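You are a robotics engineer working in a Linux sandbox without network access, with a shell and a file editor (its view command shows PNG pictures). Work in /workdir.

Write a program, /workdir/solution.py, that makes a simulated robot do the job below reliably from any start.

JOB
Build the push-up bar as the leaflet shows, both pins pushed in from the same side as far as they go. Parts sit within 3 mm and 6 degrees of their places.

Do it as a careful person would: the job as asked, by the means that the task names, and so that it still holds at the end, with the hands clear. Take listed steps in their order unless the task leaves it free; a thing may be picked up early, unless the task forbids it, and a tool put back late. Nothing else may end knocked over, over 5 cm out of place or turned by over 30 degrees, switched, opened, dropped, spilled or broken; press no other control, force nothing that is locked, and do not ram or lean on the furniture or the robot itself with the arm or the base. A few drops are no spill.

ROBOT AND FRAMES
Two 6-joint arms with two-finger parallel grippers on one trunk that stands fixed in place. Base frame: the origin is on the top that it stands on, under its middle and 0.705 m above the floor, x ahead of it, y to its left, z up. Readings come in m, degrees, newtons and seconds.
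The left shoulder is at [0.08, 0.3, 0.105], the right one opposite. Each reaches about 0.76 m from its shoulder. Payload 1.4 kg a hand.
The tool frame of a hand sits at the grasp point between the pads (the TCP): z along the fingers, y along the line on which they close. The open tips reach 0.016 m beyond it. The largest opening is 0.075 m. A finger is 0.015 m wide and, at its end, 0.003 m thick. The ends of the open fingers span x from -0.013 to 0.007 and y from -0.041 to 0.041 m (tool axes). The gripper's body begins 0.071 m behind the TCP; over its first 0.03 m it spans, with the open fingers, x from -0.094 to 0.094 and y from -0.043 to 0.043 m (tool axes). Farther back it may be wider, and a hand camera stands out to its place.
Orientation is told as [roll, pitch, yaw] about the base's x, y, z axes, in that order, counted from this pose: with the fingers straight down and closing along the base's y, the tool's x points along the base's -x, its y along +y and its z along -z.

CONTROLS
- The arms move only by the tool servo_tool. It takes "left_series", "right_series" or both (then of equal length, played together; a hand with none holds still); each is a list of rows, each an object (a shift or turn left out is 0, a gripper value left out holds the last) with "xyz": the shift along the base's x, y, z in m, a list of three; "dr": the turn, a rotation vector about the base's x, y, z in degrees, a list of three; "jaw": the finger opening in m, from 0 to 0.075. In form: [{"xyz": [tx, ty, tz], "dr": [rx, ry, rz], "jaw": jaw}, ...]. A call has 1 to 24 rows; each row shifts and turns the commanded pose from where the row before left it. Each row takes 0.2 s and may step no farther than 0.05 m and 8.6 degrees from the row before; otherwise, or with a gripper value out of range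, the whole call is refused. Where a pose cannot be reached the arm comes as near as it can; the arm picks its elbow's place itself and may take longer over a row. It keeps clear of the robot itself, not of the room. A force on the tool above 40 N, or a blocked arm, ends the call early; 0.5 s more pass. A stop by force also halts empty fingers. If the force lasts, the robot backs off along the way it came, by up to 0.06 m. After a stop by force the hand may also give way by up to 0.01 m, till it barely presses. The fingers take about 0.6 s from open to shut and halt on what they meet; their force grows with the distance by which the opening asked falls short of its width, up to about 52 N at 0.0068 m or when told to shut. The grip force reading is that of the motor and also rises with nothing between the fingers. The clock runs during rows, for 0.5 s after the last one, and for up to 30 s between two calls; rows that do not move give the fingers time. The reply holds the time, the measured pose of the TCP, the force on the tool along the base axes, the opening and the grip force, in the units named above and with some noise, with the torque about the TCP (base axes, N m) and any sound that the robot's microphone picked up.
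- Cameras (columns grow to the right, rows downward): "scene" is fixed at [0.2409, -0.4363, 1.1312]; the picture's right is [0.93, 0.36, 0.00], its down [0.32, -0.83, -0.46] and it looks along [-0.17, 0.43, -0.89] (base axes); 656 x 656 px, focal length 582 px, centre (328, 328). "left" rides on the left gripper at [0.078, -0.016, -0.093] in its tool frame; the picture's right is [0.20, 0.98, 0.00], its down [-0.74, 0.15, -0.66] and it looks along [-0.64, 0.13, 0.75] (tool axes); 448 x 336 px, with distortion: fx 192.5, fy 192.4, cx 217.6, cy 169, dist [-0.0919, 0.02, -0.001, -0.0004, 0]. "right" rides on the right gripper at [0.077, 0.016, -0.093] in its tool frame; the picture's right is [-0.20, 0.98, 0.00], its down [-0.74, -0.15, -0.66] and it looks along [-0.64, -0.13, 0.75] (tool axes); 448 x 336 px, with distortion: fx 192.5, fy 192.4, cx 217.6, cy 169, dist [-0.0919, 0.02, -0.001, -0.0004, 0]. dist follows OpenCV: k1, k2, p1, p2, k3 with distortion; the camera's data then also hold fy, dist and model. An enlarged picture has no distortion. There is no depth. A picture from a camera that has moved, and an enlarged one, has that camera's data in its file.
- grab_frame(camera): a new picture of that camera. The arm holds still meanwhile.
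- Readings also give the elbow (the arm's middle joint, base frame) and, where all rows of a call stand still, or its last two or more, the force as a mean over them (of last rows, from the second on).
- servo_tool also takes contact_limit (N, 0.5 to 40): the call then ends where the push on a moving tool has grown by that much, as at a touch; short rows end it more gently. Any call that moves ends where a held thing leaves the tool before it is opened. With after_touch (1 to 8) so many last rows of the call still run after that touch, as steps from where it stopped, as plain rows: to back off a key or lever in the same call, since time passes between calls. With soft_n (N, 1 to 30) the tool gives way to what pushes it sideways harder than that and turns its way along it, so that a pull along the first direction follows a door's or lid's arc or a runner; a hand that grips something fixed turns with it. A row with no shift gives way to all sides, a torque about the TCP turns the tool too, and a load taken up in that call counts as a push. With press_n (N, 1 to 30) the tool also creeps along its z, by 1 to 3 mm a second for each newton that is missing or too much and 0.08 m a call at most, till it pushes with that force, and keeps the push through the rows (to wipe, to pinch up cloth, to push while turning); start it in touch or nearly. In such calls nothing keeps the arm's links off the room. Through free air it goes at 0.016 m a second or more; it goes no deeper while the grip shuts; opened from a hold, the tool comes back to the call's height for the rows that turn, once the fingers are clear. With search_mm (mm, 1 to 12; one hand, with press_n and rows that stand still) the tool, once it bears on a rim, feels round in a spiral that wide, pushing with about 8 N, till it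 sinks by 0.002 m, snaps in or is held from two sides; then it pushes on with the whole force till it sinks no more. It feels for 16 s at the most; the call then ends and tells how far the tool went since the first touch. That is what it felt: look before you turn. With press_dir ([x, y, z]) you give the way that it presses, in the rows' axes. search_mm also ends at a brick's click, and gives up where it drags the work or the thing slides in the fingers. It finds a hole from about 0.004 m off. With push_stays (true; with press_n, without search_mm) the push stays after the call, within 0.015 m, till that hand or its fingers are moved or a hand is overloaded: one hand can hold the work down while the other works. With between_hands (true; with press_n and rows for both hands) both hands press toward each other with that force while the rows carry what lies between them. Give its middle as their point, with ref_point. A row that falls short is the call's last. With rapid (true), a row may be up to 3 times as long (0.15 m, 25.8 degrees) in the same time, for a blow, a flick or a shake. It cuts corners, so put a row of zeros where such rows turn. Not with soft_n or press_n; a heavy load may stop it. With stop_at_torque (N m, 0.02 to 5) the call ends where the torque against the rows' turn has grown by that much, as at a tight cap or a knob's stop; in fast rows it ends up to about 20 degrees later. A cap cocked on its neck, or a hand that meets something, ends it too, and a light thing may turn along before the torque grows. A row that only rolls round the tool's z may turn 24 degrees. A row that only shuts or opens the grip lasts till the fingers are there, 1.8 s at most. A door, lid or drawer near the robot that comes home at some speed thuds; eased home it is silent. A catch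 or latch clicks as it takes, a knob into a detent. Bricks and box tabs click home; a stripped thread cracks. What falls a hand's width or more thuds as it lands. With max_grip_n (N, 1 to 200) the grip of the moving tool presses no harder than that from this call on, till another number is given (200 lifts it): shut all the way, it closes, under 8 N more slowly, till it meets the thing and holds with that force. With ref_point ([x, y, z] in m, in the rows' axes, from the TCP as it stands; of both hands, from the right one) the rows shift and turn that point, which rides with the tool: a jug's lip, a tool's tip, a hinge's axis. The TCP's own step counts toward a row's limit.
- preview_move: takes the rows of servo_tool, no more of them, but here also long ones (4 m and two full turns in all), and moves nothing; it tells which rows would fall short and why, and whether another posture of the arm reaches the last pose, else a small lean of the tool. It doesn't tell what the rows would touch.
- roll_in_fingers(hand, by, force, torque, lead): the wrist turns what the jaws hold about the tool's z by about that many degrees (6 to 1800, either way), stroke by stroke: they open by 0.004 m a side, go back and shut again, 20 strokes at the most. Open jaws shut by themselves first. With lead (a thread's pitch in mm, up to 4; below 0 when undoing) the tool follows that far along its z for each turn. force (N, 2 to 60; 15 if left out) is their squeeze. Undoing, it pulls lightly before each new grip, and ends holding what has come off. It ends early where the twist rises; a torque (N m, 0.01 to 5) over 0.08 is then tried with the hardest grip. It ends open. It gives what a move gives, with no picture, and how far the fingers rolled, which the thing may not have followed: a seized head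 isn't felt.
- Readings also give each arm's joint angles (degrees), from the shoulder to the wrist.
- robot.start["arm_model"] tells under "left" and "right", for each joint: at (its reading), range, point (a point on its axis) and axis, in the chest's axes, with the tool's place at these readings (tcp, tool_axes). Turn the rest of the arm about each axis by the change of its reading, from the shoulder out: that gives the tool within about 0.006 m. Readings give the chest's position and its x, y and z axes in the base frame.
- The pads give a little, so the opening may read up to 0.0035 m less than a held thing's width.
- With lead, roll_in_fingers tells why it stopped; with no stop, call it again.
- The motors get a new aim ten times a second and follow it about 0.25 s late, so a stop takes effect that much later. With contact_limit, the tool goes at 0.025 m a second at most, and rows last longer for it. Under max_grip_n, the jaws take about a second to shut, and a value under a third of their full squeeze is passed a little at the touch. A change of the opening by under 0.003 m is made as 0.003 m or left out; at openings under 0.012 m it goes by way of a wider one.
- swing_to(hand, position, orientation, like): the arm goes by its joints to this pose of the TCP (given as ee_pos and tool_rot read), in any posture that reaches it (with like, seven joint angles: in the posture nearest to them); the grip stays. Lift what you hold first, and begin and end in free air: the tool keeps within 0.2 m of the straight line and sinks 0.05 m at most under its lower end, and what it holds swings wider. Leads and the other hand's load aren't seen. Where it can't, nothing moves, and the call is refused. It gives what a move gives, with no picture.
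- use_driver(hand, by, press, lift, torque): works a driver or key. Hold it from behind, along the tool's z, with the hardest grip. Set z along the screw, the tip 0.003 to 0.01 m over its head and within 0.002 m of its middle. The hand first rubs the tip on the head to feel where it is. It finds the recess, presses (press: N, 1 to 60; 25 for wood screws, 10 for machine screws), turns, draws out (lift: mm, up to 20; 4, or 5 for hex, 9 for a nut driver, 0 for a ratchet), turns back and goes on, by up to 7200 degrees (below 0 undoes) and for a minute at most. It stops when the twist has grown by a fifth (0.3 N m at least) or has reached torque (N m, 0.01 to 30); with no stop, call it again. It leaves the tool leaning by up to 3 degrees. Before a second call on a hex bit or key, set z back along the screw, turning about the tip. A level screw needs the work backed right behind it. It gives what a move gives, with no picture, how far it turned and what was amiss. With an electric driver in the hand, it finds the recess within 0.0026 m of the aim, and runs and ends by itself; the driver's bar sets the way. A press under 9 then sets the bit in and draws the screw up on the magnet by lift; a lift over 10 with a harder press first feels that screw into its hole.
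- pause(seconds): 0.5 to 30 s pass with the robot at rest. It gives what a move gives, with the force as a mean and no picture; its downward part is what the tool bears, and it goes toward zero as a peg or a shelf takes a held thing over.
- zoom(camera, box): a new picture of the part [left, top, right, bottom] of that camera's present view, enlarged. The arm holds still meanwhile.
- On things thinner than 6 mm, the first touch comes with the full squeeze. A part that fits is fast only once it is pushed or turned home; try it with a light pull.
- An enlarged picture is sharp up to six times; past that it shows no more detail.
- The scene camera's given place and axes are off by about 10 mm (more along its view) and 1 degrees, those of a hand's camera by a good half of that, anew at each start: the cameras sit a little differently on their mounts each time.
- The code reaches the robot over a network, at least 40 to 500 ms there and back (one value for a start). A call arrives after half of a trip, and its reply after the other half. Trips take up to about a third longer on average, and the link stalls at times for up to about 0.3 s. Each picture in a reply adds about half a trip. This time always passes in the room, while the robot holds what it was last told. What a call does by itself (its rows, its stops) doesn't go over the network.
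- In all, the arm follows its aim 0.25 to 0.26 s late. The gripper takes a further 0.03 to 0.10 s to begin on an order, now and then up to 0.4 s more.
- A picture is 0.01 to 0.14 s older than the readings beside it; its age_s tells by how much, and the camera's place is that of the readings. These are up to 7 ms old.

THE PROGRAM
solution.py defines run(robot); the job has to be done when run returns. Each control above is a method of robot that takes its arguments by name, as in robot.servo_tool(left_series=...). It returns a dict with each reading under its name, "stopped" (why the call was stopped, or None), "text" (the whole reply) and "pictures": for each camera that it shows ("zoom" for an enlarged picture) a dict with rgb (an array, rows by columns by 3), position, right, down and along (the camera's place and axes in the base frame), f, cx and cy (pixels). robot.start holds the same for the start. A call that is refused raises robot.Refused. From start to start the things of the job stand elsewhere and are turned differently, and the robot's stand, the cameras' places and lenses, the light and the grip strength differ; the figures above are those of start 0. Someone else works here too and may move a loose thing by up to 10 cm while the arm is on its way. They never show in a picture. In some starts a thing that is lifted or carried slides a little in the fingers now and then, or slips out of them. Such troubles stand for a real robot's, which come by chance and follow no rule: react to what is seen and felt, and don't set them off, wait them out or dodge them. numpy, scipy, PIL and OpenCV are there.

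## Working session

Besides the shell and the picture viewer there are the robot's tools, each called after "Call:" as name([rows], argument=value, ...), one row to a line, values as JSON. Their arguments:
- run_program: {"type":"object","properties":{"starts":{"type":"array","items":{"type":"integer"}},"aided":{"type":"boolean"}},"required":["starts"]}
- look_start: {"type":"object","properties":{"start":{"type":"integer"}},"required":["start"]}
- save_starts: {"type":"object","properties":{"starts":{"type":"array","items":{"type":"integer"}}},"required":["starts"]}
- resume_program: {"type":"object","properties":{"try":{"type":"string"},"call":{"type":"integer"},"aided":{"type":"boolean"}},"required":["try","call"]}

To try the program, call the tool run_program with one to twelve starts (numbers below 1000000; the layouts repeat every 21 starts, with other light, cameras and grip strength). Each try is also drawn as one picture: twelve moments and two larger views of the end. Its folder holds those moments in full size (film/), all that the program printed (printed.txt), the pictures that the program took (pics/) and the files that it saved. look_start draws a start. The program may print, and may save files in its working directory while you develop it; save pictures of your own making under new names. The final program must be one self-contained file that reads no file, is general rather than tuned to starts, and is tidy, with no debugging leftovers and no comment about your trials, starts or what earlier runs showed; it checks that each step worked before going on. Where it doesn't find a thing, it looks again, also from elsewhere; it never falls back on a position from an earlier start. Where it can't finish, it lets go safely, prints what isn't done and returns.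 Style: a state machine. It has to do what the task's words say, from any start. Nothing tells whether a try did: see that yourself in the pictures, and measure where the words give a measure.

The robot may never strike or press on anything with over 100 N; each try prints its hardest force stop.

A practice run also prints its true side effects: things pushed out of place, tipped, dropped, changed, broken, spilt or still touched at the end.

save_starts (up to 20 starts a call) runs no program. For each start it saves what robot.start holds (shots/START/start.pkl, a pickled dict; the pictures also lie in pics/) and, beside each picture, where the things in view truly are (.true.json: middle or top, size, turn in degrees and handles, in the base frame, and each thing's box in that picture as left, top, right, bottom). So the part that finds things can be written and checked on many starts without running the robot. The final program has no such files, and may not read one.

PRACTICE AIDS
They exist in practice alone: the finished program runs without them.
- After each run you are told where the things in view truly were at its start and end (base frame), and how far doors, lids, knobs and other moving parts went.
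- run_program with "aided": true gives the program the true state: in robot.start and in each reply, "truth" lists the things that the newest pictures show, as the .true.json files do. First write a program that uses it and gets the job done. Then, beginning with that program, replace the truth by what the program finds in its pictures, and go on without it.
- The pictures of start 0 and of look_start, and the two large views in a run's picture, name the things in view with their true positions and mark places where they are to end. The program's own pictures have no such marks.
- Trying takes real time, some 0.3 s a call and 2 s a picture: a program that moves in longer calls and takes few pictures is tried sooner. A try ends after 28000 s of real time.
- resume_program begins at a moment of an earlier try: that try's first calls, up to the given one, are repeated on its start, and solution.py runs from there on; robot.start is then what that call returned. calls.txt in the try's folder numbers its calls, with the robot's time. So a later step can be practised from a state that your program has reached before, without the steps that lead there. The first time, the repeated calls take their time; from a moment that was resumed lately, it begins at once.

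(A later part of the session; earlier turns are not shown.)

View /workdir/tmp/m0.png

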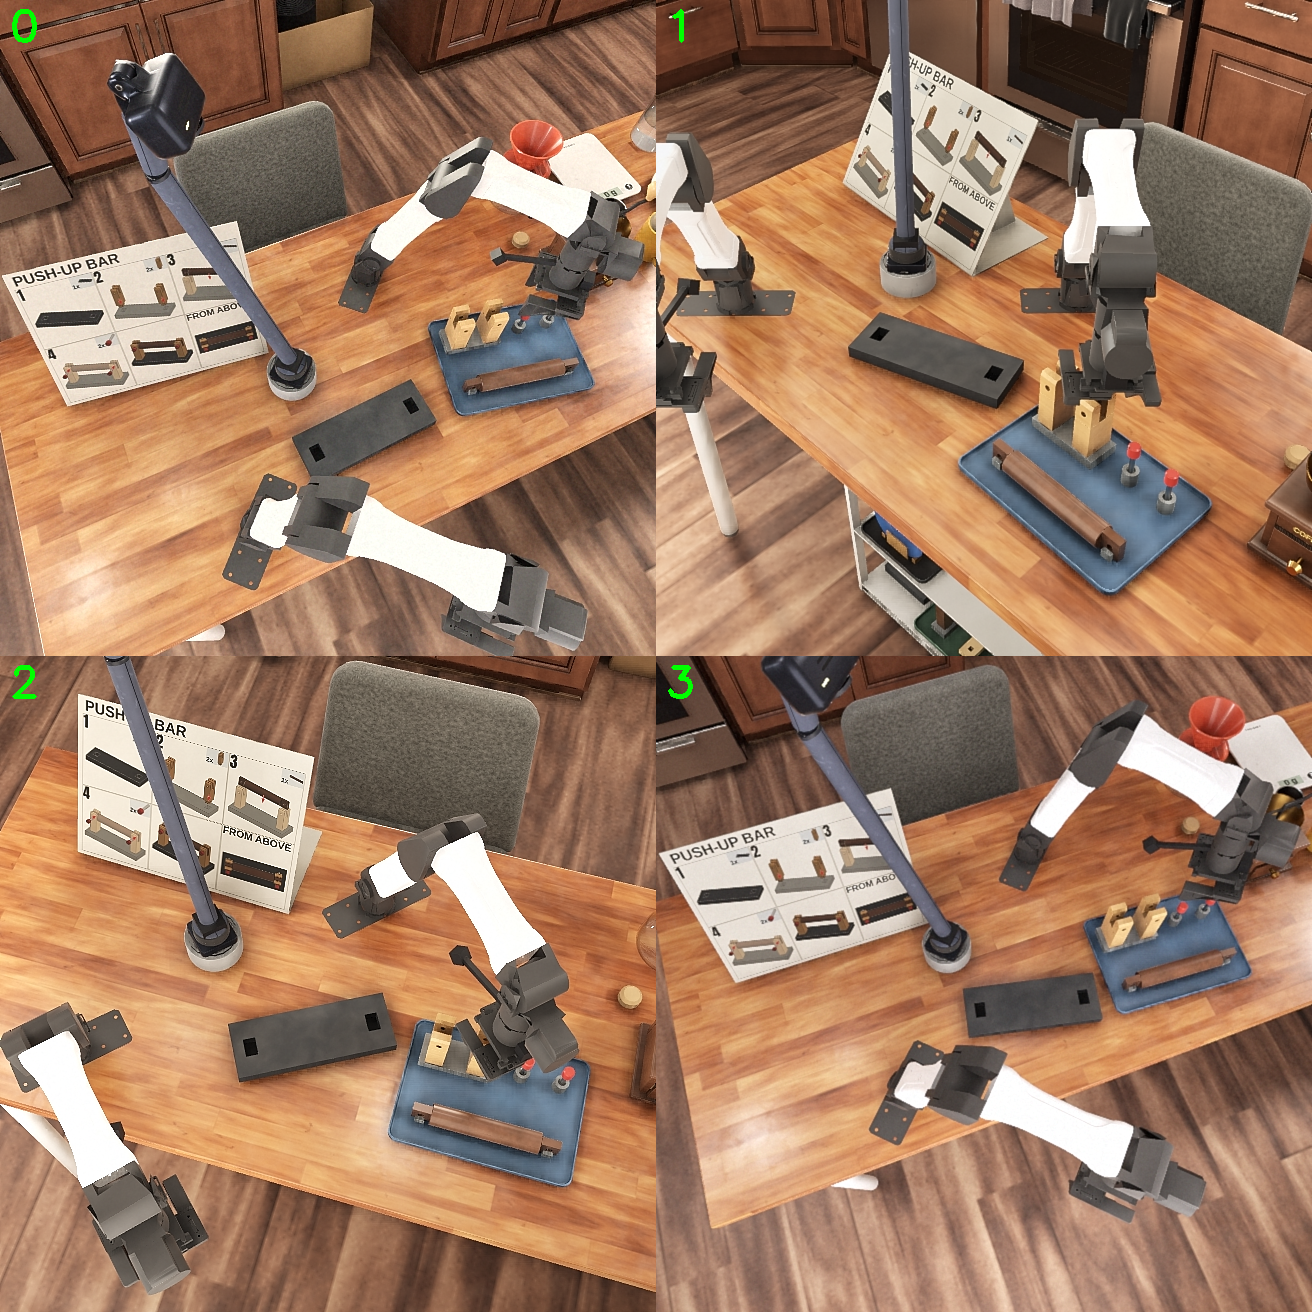

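View /workdir/tmp/m1.png

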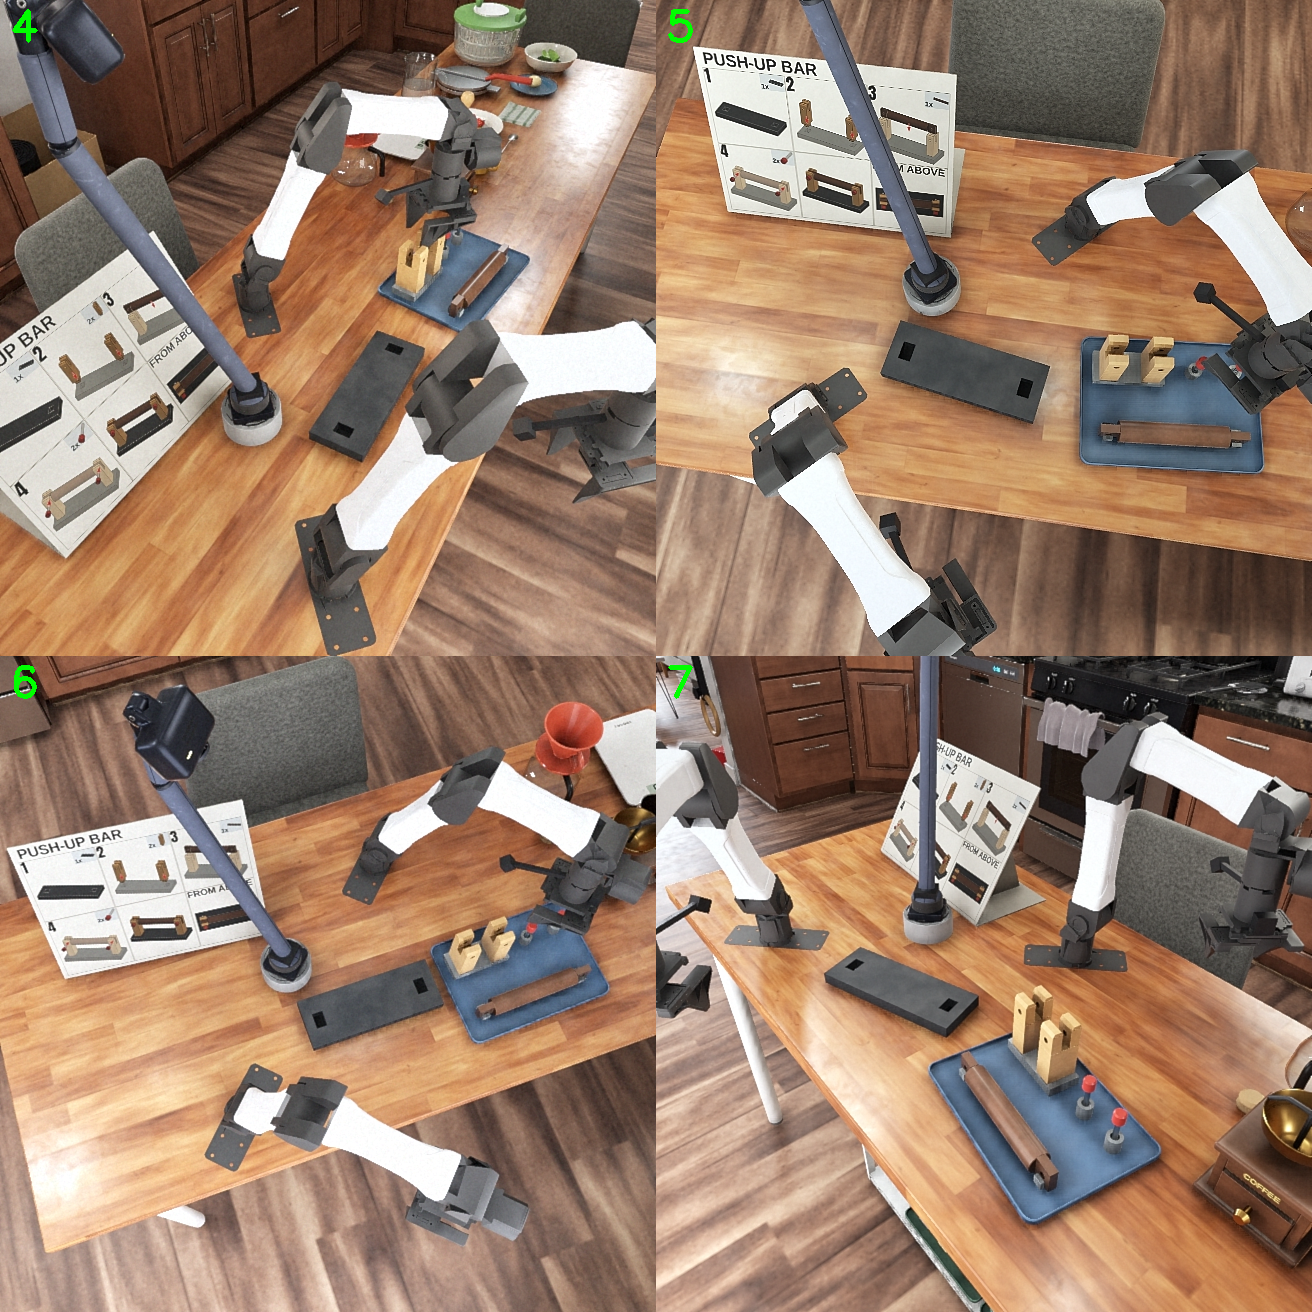

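View /workdir/tmp/m2.png

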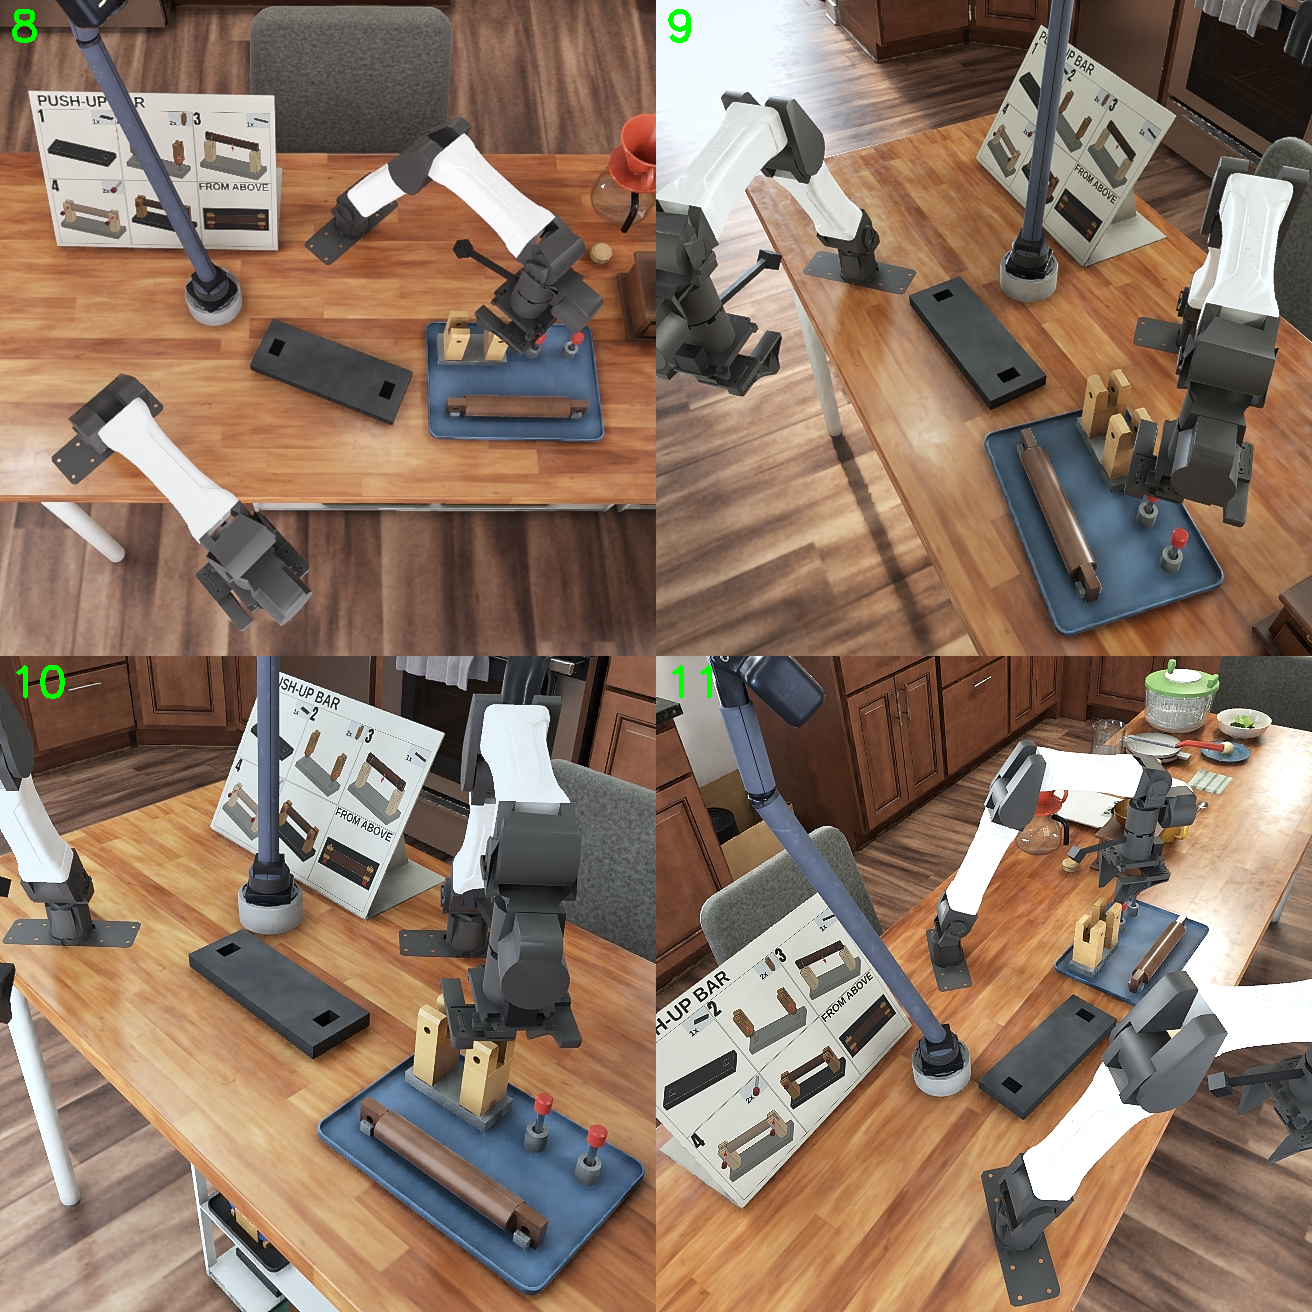

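```bash
cd /workdir; cat > solution.py <<'E'
import numpy as np
def proj(p,P):
    d=np.array(P)-p['position']
    z=d@p['along']
    return p['cx']+p['f']*(d@p['right'])/z, p['cy']+p['f']*(d@p['down'])/z, p['f']/z
def run(robot):
    s=robot.start
    p=s['pictures']['scene']
    print(s['truth'] if 'truth' in s else None)
    r=robot.servo_tool(left_series=[{"xyz":[-0.02,0.02,0.03]}]*6)
    print(r['text']); print(r.keys())
    tr=s['truth']
    if isinstance(tr,dict): tr=tr['things']
    def z(P,half):
        u,v,k=proj(p,P); h=half*k
        b=[int(max(0,u-h)),int(max(0,v-h)),int(min(655,u+h)),int(min(655,v+h))]
        try:
            r=robot.zoom(camera='scene',box=b)
            q=r['pictures']['zoom']; print(b,{a:(x.shape if a=='rgb' else x) for a,x in q.items()}, r['clock'])
        except robot.Refused as e: print('ref',e)
    for o in tr:
        if o['name'] in('bar sole','grip bar','bar upright','locking pin'):
            z(o['centre'],max(o['size'])*0.6)
    if p['f']<600:
        for b in ([0,220,280,420],[100,250,190,330],[170,240,260,320],[40,320,135,410],[120,305,210,385],[185,295,270,375]):
            robot.zoom(camera='scene',box=b)
    else:
        for b in ([200,10,450,270],[265,50,355,150],[330,70,430,180],[205,100,290,200],[255,130,345,230],[310,150,400,260]):
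            robot.zoom(camera='scene',box=b)
E
```

```text
(no output)
```

Call:
run_program(starts=[0,10], aided=true)

```text
start 0: the program crashed; ended at 1 s after 2 calls; force stops 0; side effects: none; picture: runs/003_start0/film.png
truly, at the start (base frame, m): bar sole middle [0.178, -0.058, 0.012], turned 48.0 degrees; grip bar middle [0.44, 0.164, 0.022], turned 33.0 degrees; bar upright middle [0.292, 0.2, 0.063], turned 33.0 degrees; locking pin middle [0.414, 0.278, 0.041], turned 33.0 degrees; bar upright middle [0.351, 0.238, 0.063], turned 33.0 degrees; locking pin middle [0.469, 0.314, 0.041], turned 33.0 degrees; bar tray middle [0.41, 0.211, 0.014], turned 33.0 degrees; coffee pad middle [0.371, 0.513, 0.018], turned 135.0 degrees; coffee pad middle [0.371, 0.513, 0.006], turned 135.0 degrees; coffee mill middle [0.516, 0.502, 0.083], turned 45.0 degrees; coffee mill drawer middle [0.532, 0.486, 0.032], slid to 0.0 (shut 0.0, open 0.075); coffee mill crank middle [0.564, 0.549, 0.198], turned to 0.0 degrees (shut 0.0, open 360.0); coffee dripper middle [0.333, 0.626, 0.159], turned -55.0 degrees; coffee carafe middle [0.335, 0.623, 0.058], turned -55.0 degrees; cup of coffee beans middle [0.544, 0.629, 0.035], turned 135.0 degrees; mug middle [0.662, 0.583, 0.046], turned -75.0 degrees
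truly, at the end (base frame, m): bar sole middle [0.178, -0.058, 0.012], turned 48.0 degrees; grip bar middle [0.44, 0.164, 0.022], turned 33.0 degrees; bar upright middle [0.292, 0.2, 0.063], turned 33.0 degrees; locking pin middle [0.414, 0.278, 0.041], turned 33.0 degrees; bar upright middle [0.351, 0.238, 0.063], turned 33.0 degrees; locking pin middle [0.469, 0.314, 0.041], turned 33.0 degrees; bar tray middle [0.41, 0.211, 0.014], turned 33.0 degrees; coffee pad middle [0.371, 0.513, 0.018], turned 135.0 degrees; coffee pad middle [0.371, 0.513, 0.006], turned 135.0 degrees; coffee mill middle [0.516, 0.502, 0.083], turned 45.0 degrees; coffee mill drawer middle [0.532, 0.486, 0.032], slid to 0.0 (shut 0.0, open 0.075); coffee mill crank middle [0.564, 0.549, 0.198], turned to 0.0 degrees (shut 0.0, open 360.0); coffee dripper middle [0.333, 0.626, 0.159], turned -55.0 degrees; coffee carafe middle [0.335, 0.623, 0.058], turned -55.0 degrees; cup of coffee beans middle [0.544, 0.629, 0.035], turned 135.0 degrees; mug middle [0.662, 0.583, 0.046], turned -75.0 degrees
truly, parts that move: coffee mill drawer slides from 0 (shut) to 75 (open) mm: 0 at the start, 0 to 0 on the way, 0 at the end; coffee mill crank turns from 0 (shut) to 360 (open) degrees: 0 at the start, 0 to 0 on the way, 0 at the end
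re': [0.335, 0.623, 0.058], 'size': [0.157, 0.12, 0.116], 'yaw': -55.0, 'tilt': 0, 'foot_top_z': [0.0, 0.116], 'handles': [[0.375, 0.565, 0.065]]}, {'name': 'cup of coffee beans', 'centre': [0.544, 0.629, 0.035], 'size': [0.064, 0.062, 0.07], 'yaw': 135.0, 'tilt': 0, 'foot_top_z': [0.0, 0.07]}, {'name': 'mug', 'centre': [0.662, 0.583, 0.046], 'size': [0.119, 0.08, 0.092], 'yaw': -75.0, 'tilt': 0, 'foot_top_z': [0.0, 0.092], 'handles': [[0.676, 0.532, 0.052]]}]
clock: 1.0
left_ee_pos: [0.3684, 0.3242, 0.1588]
left_tool_rot: [-1.3, -0.1, 1.5]
left_wrist_force: [1.5, 0.9, -1.2]
left_ft_torque: [0.03, -0.14, 0.07]
left_grip_width: 0.0751
left_gripper_force: 0.0
left_joint angles: [-4.8, 18.7, 0.0, 75.0, 86.3, 88.7, -3.2]
left_elbow: [0.164, 0.3089, 0.355]
left hand out of reach, approached as far as the arm can: row 2 (row 2: joint 4 at its end (1 is at the shoulder); short by 0.011 m and 0.0 degrees)
right_ee_pos: [0.3994, -0.2923, 0.1227]
right_tool_rot: [1.0, 0.4, -0.2]
right_wrist_force: [0.1, 0.1, 0.9]
right_ft_torque: [0.0, 0.02, 0.03]
right_grip_width: 0.0751
right_gripper_force: 0.0
right_joint angles: [0.7, 25.5, 0.0, 73.9, 81.0, 89.0, 0.9]
right_elbow: [0.1941, -0.298, 0.3431]
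left joints allow a turn about the tool's z of: [120.0, -130.0]
chest position: [-0.0, -0.0001, 0.1049]
chest axes: [[1.0, 0.0, 0.0], [0.0, 1.0, 0.0], [0.0, 0.0, 1.0]]
dict_keys(['stopped', 'text', 'clock', 'left_ee_pos', 'left_tool_rot', 'left_wrist_force', 'left_ft_torque', 'left_grip_width', 'left_gripper_force', 'left_joint angles', 'left_elbow', 'left hand out of reach, approached as far as the arm can', 'right_ee_pos', 'right_tool_rot', 'right_wrist_force', 'right_ft_torque', 'right_grip_width', 'right_gripper_force', 'right_joint angles', 'right_elbow', "left joints allow a turn about the tool's z of", 'chest position', 'chest axes', 'truth', 'pictures'])
Traceback (most recent call last):
  File "solution.py", line 23, in run
    z(o['centre'],max(o['size'])*0.6)
    ~^^^^^^^^^^^^^^^^^^^^^^^^^^^^^^^^
  File "solution.py", line 19, in z
    q=r['pictures']['zoom']; print(b,{a:(x.shape if a=='rgb' else x) for a,x in q.items()}, r['clock'])
                                                                                            ~^^^^^^^^^
KeyError: 'clock'

start 10: the program crashed; ended at 1 s after 2 calls; force stops 0; side effects: none; picture: runs/003_start10/film.png
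truly, at the start (base frame, m): bar sole middle [0.2, 0.026, 0.012], turned 45.0 degrees; grip bar middle [0.514, 0.241, 0.022], turned 48.0 degrees; bar upright middle [0.362, 0.238, 0.063], turned 48.0 degrees; locking pin middle [0.46, 0.345, 0.041], turned 48.0 degrees; bar upright middle [0.409, 0.289, 0.063], turned 48.0 degrees; locking pin middle [0.504, 0.393, 0.041], turned 48.0 degrees; bar tray middle [0.474, 0.278, 0.014], turned 48.0 degrees; coffee pad middle [0.442, 0.583, 0.018], turned 135.0 degrees; coffee pad middle [0.442, 0.583, 0.006], turned 135.0 degrees; coffee mill middle [0.587, 0.573, 0.083], turned 45.0 degrees; coffee mill crank middle [0.634, 0.62, 0.198], turned to 0.0 degrees (shut 0.0, open 360.0); coffee carafe middle [0.406, 0.693, 0.058], turned -55.0 degrees
truly, at the end (base frame, m): bar sole middle [0.2, 0.026, 0.012], turned 45.0 degrees; grip bar middle [0.514, 0.241, 0.022], turned 48.0 degrees; bar upright middle [0.362, 0.238, 0.063], turned 48.0 degrees; locking pin middle [0.46, 0.345, 0.041], turned 48.0 degrees; bar upright middle [0.409, 0.289, 0.063], turned 48.0 degrees; locking pin middle [0.504, 0.393, 0.041], turned 48.0 degrees; bar tray middle [0.474, 0.278, 0.014], turned 48.0 degrees; coffee pad middle [0.442, 0.583, 0.018], turned 135.0 degrees; coffee pad middle [0.442, 0.583, 0.006], turned 135.0 degrees; coffee mill middle [0.587, 0.573, 0.083], turned 45.0 degrees; coffee carafe middle [0.406, 0.693, 0.058], turned -55.0 degrees; coffee mill crank middle [0.634, 0.62, 0.198], turned to 0.0 degrees (shut 0.0, open 360.0)
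truly, parts that move: coffee mill crank turns from 0 (shut) to 360 (open) degrees: 0 at the start, 0 to 0 on the way, 0 at the end
14, 0.14, 0.166], 'yaw': 45.0, 'tilt': 0, 'foot_top_z': [0.0, 0.166]}, {'name': 'coffee mill crank', 'centre': [0.634, 0.62, 0.198], 'handles': [[0.647, 0.633, 0.216]], 'moves': 'turns', 'axis': [0.0, 0.0, -1.0], 'pivot': [0.587, 0.573, 0.17], 'now': 0.0, 'shut_open': [0.0, 360.0]}, {'name': 'coffee carafe', 'centre': [0.406, 0.693, 0.058], 'size': [0.157, 0.12, 0.116], 'yaw': -55.0, 'tilt': 0, 'foot_top_z': [0.0, 0.116], 'handles': [[0.446, 0.636, 0.065]]}]
clock: 1.0
left_ee_pos: [0.3776, 0.3167, 0.1552]
left_tool_rot: [-1.3, 0.3, 1.6]
left_wrist_force: [-0.7, -0.2, -2.4]
left_ft_torque: [0.01, -0.11, 0.09]
left_grip_width: 0.0749
left_gripper_force: 0.0
left_joint angles: [-3.4, 21.1, 0.0, 72.6, 86.6, 88.7, -1.9]
left_elbow: [0.1749, 0.3069, 0.3509]
left hand out of reach, approached as far as the arm can: row 2 (row 2: joint 4 at its end (1 is at the shoulder); short by 0.029 m and 0.0 degrees)
right_ee_pos: [0.3995, -0.2907, 0.1251]
right_tool_rot: [1.3, 0.0, -0.4]
right_wrist_force: [0.0, 0.5, -0.1]
right_ft_torque: [0.01, 0.0, -0.03]
right_grip_width: 0.0749
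right_gripper_force: 0.1
right_joint angles: [0.8, 25.1, 0.0, 73.9, 81.0, 88.7, 1.2]
right_elbow: [0.1921, -0.2981, 0.3439]
left joints allow a turn about the tool's z of: [120.0, -120.0]
chest position: [-0.0, -0.0, 0.105]
chest axes: [[1.0, 0.0, 0.0], [0.0, 1.0, 0.0], [0.0, 0.0, 1.0]]
dict_keys(['stopped', 'text', 'clock', 'left_ee_pos', 'left_tool_rot', 'left_wrist_force', 'left_ft_torque', 'left_grip_width', 'left_gripper_force', 'left_joint angles', 'left_elbow', 'left hand out of reach, approached as far as the arm can', 'right_ee_pos', 'right_tool_rot', 'right_wrist_force', 'right_ft_torque', 'right_grip_width', 'right_gripper_force', 'right_joint angles', 'right_elbow', "left joints allow a turn about the tool's z of", 'chest position', 'chest axes', 'truth', 'pictures'])
Traceback (most recent call last):
  File "solution.py", line 23, in run
    z(o['centre'],max(o['size'])*0.6)
    ~^^^^^^^^^^^^^^^^^^^^^^^^^^^^^^^^
  File "solution.py", line 19, in z
    q=r['pictures']['zoom']; print(b,{a:(x.shape if a=='rgb' else x) for a,x in q.items()}, r['clock'])
                                                                                            ~^^^^^^^^^
KeyError: 'clock'
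```

Call:
run_program(starts=[0,10], aided=true)

```text
start 0: the program ran to its end; ended at 4 s after 13 calls; force stops 0; side effects: none; picture: runs/004_start0/film.png
truly, at the start (base frame, m): bar sole middle [0.178, -0.058, 0.012], turned 48.0 degrees; grip bar middle [0.44, 0.164, 0.022], turned 33.0 degrees; bar upright middle [0.292, 0.2, 0.063], turned 33.0 degrees; locking pin middle [0.414, 0.278, 0.041], turned 33.0 degrees; bar upright middle [0.351, 0.238, 0.063], turned 33.0 degrees; locking pin middle [0.469, 0.314, 0.041], turned 33.0 degrees; bar tray middle [0.41, 0.211, 0.014], turned 33.0 degrees; coffee pad middle [0.371, 0.513, 0.018], turned 135.0 degrees; coffee pad middle [0.371, 0.513, 0.006], turned 135.0 degrees; coffee mill middle [0.516, 0.502, 0.083], turned 45.0 degrees; coffee mill drawer middle [0.532, 0.486, 0.032], slid to 0.0 (shut 0.0, open 0.075); coffee mill crank middle [0.564, 0.549, 0.198], turned to 0.0 degrees (shut 0.0, open 360.0); coffee dripper middle [0.333, 0.626, 0.159], turned -55.0 degrees; coffee carafe middle [0.335, 0.623, 0.058], turned -55.0 degrees; cup of coffee beans middle [0.544, 0.629, 0.035], turned 135.0 degrees; mug middle [0.662, 0.583, 0.046], turned -75.0 degrees
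truly, at the end (base frame, m): bar sole middle [0.178, -0.058, 0.012], turned 48.0 degrees; grip bar middle [0.44, 0.164, 0.022], turned 33.0 degrees; bar upright middle [0.292, 0.2, 0.063], turned 33.0 degrees; locking pin middle [0.414, 0.278, 0.041], turned 33.0 degrees; bar upright middle [0.351, 0.238, 0.063], turned 33.0 degrees; locking pin middle [0.469, 0.314, 0.041], turned 33.0 degrees; coffee dripper middle [0.333, 0.626, 0.159], turned -55.0 degrees; coffee carafe middle [0.335, 0.623, 0.058], turned -55.0 degrees; coffee pad middle [0.371, 0.513, 0.018], turned 135.0 degrees; coffee pad middle [0.371, 0.513, 0.006], turned 135.0 degrees; coffee mill middle [0.516, 0.502, 0.083], turned 45.0 degrees; coffee mill drawer middle [0.532, 0.486, 0.032], slid to 0.0 (shut 0.0, open 0.075); coffee mill crank middle [0.564, 0.549, 0.198], turned to 0.0 degrees (shut 0.0, open 360.0); bar tray middle [0.41, 0.211, 0.014], turned 33.0 degrees; cup of coffee beans middle [0.544, 0.629, 0.035], turned 135.0 degrees; kitchen scale middle [0.488, 0.785, 0.009], turned 45.0 degrees
truly, parts that move: coffee mill drawer slides from 0 (shut) to 75 (open) mm: 0 at the start, 0 to 0 on the way, 0 at the end; coffee mill crank turns from 0 (shut) to 360 (open) degrees: 0 at the start, 0 to 0 on the way, 0 at the end
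[]
[285, 340, 447, 502] {'position': array([ 0.2409, -0.4363,  1.1312]), 'right': array([0.9338, 0.3577, 0.    ]), 'down': array([ 0.3167, -0.8268, -0.4649]), 'along': array([-0.1663,  0.4341, -0.8854]), 'f': 2355.7, 'cx': 174.1, 'cy': -48.6, 'age_s': 0.09, 'rgb': (656, 656, 3)} ['stopped', 'text', '4.05 times; it has an f, cx and cy of its own', 'truth', 'pictures']
[451, 298, 589, 436] {'position': array([ 0.2409, -0.4363,  1.1312]), 'right': array([0.9338, 0.3577, 0.    ]), 'down': array([ 0.3167, -0.8268, -0.4649]), 'along': array([-0.1663,  0.4341, -0.8854]), 'f': 2765.4, 'cx': -584.7, 'cy': 142.6, 'age_s': 0.111, 'rgb': (656, 656, 3)} ['stopped', 'text', '4.75 times; it has an f, cx and cy of its own', 'truth', 'pictures']
[426, 288, 493, 354] {'position': array([ 0.2409, -0.4363,  1.1312]), 'right': array([0.9338, 0.3577, 0.    ]), 'down': array([ 0.3167, -0.8268, -0.4649]), 'along': array([-0.1663,  0.4341, -0.8854]), 'f': 5695.9, 'cx': -959.5, 'cy': 396.5, 'age_s': 0.065, 'rgb': (656, 656, 3)} ['stopped', 'text', '9.79 times; it has an f, cx and cy of its own', 'truth', 'pictures']
[501, 293, 543, 335] {'position': array([ 0.2409, -0.4363,  1.1312]), 'right': array([0.9338, 0.3577, 0.    ]), 'down': array([ 0.3167, -0.8268, -0.4649]), 'along': array([-0.1663,  0.4341, -0.8854]), 'f': 9086.4, 'cx': -2702.1, 'cy': 546.7, 'age_s': 0.076, 'rgb': (656, 656, 3)} ['stopped', 'text', '15.62 times; it has an f, cx and cy of its own', 'truth', 'pictures']
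[458, 282, 525, 348] {'position': array([ 0.2409, -0.4363,  1.1312]), 'right': array([0.9338, 0.3577, 0.    ]), 'down': array([ 0.3167, -0.8268, -0.4649]), 'along': array([-0.1663,  0.4341, -0.8854]), 'f': 5695.9, 'cx': -1272.8, 'cy': 455.3, 'age_s': 0.097, 'rgb': (656, 656, 3)} ['stopped', 'text', '9.79 times; it has an f, cx and cy of its own', 'truth', 'pictures']
[530, 288, 572, 329] {'position': array([ 0.2409, -0.4363,  1.1312]), 'right': array([0.9338, 0.3577, 0.    ]), 'down': array([ 0.3167, -0.8268, -0.4649]), 'along': array([-0.1663,  0.4341, -0.8854]), 'f': 9086.4, 'cx': -3155.0, 'cy': 632.6, 'age_s': 0.107, 'rgb': (656, 656, 3)} ['stopped', 'text', '15.62 times; it has an f, cx and cy of its own', 'truth', 'pictures']

start 10: the program ran to its end; ended at 4 s after 13 calls; force stops 0; side effects: none; picture: runs/004_start10/film.png
truly, at the start (base frame, m): bar sole middle [0.2, 0.026, 0.012], turned 45.0 degrees; grip bar middle [0.514, 0.241, 0.022], turned 48.0 degrees; bar upright middle [0.362, 0.238, 0.063], turned 48.0 degrees; locking pin middle [0.46, 0.345, 0.041], turned 48.0 degrees; bar upright middle [0.409, 0.289, 0.063], turned 48.0 degrees; locking pin middle [0.504, 0.393, 0.041], turned 48.0 degrees; bar tray middle [0.474, 0.278, 0.014], turned 48.0 degrees; coffee pad middle [0.442, 0.583, 0.018], turned 135.0 degrees; coffee pad middle [0.442, 0.583, 0.006], turned 135.0 degrees; coffee mill middle [0.587, 0.573, 0.083], turned 45.0 degrees; coffee mill crank middle [0.634, 0.62, 0.198], turned to 0.0 degrees (shut 0.0, open 360.0); coffee carafe middle [0.406, 0.693, 0.058], turned -55.0 degrees
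truly, at the end (base frame, m): bar sole middle [0.2, 0.026, 0.012], turned 45.0 degrees; grip bar middle [0.514, 0.241, 0.022], turned 48.0 degrees; bar upright middle [0.362, 0.238, 0.063], turned 48.0 degrees; locking pin middle [0.46, 0.345, 0.041], turned 48.0 degrees; bar upright middle [0.409, 0.29, 0.063], turned 46.0 degrees; locking pin middle [0.504, 0.393, 0.041], turned 48.0 degrees; coffee pad middle [0.442, 0.583, 0.018], turned 135.0 degrees; coffee pad middle [0.442, 0.583, 0.006], turned 135.0 degrees; coffee carafe middle [0.406, 0.693, 0.058], turned -55.0 degrees; bar tray middle [0.474, 0.278, 0.014], turned 48.0 degrees; coffee mill middle [0.587, 0.573, 0.083], turned 45.0 degrees; coffee mill crank middle [0.634, 0.62, 0.198], turned to 0.0 degrees (shut 0.0, open 360.0)
truly, parts that move: coffee mill crank turns from 0 (shut) to 360 (open) degrees: 0 at the start, 0 to 0 on the way, 0 at the end
[]
[151, 220, 385, 454] {'position': array([1.1052, 0.1437, 0.7257]), 'right': array([-0.0389,  0.9992,  0.    ]), 'down': array([ 0.608 ,  0.0237, -0.7936]), 'along': array([-0.793 , -0.0309, -0.6085]), 'f': 2345.7, 'cx': 496.2, 'cy': 302.8, 'age_s': 0.039, 'rgb': (656, 656, 3)} ['stopped', 'text', '2.80 times; it has an f, cx and cy of its own', 'truth', 'pictures']
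[305, 381, 575, 651] {'position': array([1.1052, 0.1437, 0.7257]), 'right': array([-0.0389,  0.9992,  0.    ]), 'down': array([ 0.608 ,  0.0237, -0.7936]), 'along': array([-0.793 , -0.0309, -0.6085]), 'f': 2033.0, 'cx': 55.9, 'cy': -128.8, 'age_s': 0.042, 'rgb': (656, 656, 3)} ['stopped', 'text', '2.43 times; it has an f, cx and cy of its own', 'truth', 'pictures']
[373, 333, 490, 451] {'position': array([1.1052, 0.1437, 0.7257]), 'right': array([-0.0389,  0.9992,  0.    ]), 'down': array([ 0.608 ,  0.0237, -0.7936]), 'along': array([-0.793 , -0.0309, -0.6085]), 'f': 4651.7, 'cx': -247.4, 'cy': -27.8, 'age_s': 0.035, 'rgb': (656, 656, 3)} ['stopped', 'text', '5.56 times; it has an f, cx and cy of its own', 'truth', 'pictures']
[493, 429, 573, 509] {'position': array([1.1052, 0.1437, 0.7257]), 'right': array([-0.0389,  0.9992,  0.    ]), 'down': array([ 0.608 ,  0.0237, -0.7936]), 'along': array([-0.793 , -0.0309, -0.6085]), 'f': 6861.3, 'cx': -1353.0, 'cy': -828.2, 'age_s': 0.038, 'rgb': (656, 656, 3)} ['stopped', 'text', '8.20 times; it has an f, cx and cy of its own', 'truth', 'pictures']
[418, 360, 540, 482] {'position': array([1.1052, 0.1437, 0.7257]), 'right': array([-0.0389,  0.9992,  0.    ]), 'down': array([ 0.608 ,  0.0237, -0.7936]), 'along': array([-0.793 , -0.0309, -0.6085]), 'f': 4499.2, 'cx': -483.9, 'cy': -172.1, 'age_s': 0.031, 'rgb': (656, 656, 3)} ['stopped', 'text', '5.38 times; it has an f, cx and cy of its own', 'truth', 'pictures']
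[543, 459, 627, 543] {'position': array([1.1052, 0.1437, 0.7257]), 'right': array([-0.0389,  0.9992,  0.    ]), 'down': array([ 0.608 ,  0.0237, -0.7936]), 'along': array([-0.793 , -0.0309, -0.6085]), 'f': 6534.6, 'cx': -1679.0, 'cy': -1023.0, 'age_s': 0.034, 'rgb': (656, 656, 3)} ['stopped', 'text', '7.81 times; it has an f, cx and cy of its own', 'truth', 'pictures']
```

```bash
cd /workdir; ls runs/004_start0/pics runs/004_start10/pics | grep png | tr '\n' ' '; cat > tmp/grid.py <<'E'
import sys,cv2,numpy as np
out=sys.argv[1]; n=int(sys.argv[2]); w=int(sys.argv[3]); fs=sys.argv[4:]
ims=[]
for f in fs:
    im=cv2.imread(f); h=int(round(im.shape[0]*w/im.shape[1])); im=cv2.resize(im,(w,h),interpolation=cv2.INTER_AREA if w<im.shape[1] else cv2.INTER_CUBIC)
    cv2.putText(im,f.split('/')[-1][:-4],(4,14),0,0.5,(0,255,0),1); ims.append(im)
H=max(i.shape[0] for i in ims)
ims=[np.vstack([i,np.zeros((H-i.shape[0],w,3),np.uint8)]) for i in ims]
while len(ims)%n: ims.append(np.zeros_like(ims[0]))
cv2.imwrite(out,np.vstack([np.hstack(ims[k:k+n]) for k in range(0,len(ims),n)]))
E
python3 tmp/grid.py tmp/a.png 3 520 runs/004_start0/pics/0{08,09,10,11,12,13}_zoom.png; python3 tmp/grid.py tmp/b.png 3 520 runs/004_start10/pics/0{02,03,04,05,06,07}_zoom.png
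```

```text
000_left.png 000_right.png 000_scene.png 002_zoom.png 003_zoom.png 004_zoom.png 005_zoom.png 006_zoom.png 007_zoom.png 008_zoom.png 009_zoom.png 010_zoom.png 011_zoom.png 012_zoom.png 013_zoom.png 000_left.png 000_right.png 000_scene.png 002_zoom.png 003_zoom.png 004_zoom.png 005_zoom.png 006_zoom.png 007_zoom.png 008_zoom.png 009_zoom.png 010_zoom.png 011_zoom.png 012_zoom.png 013_zoom.png 
```

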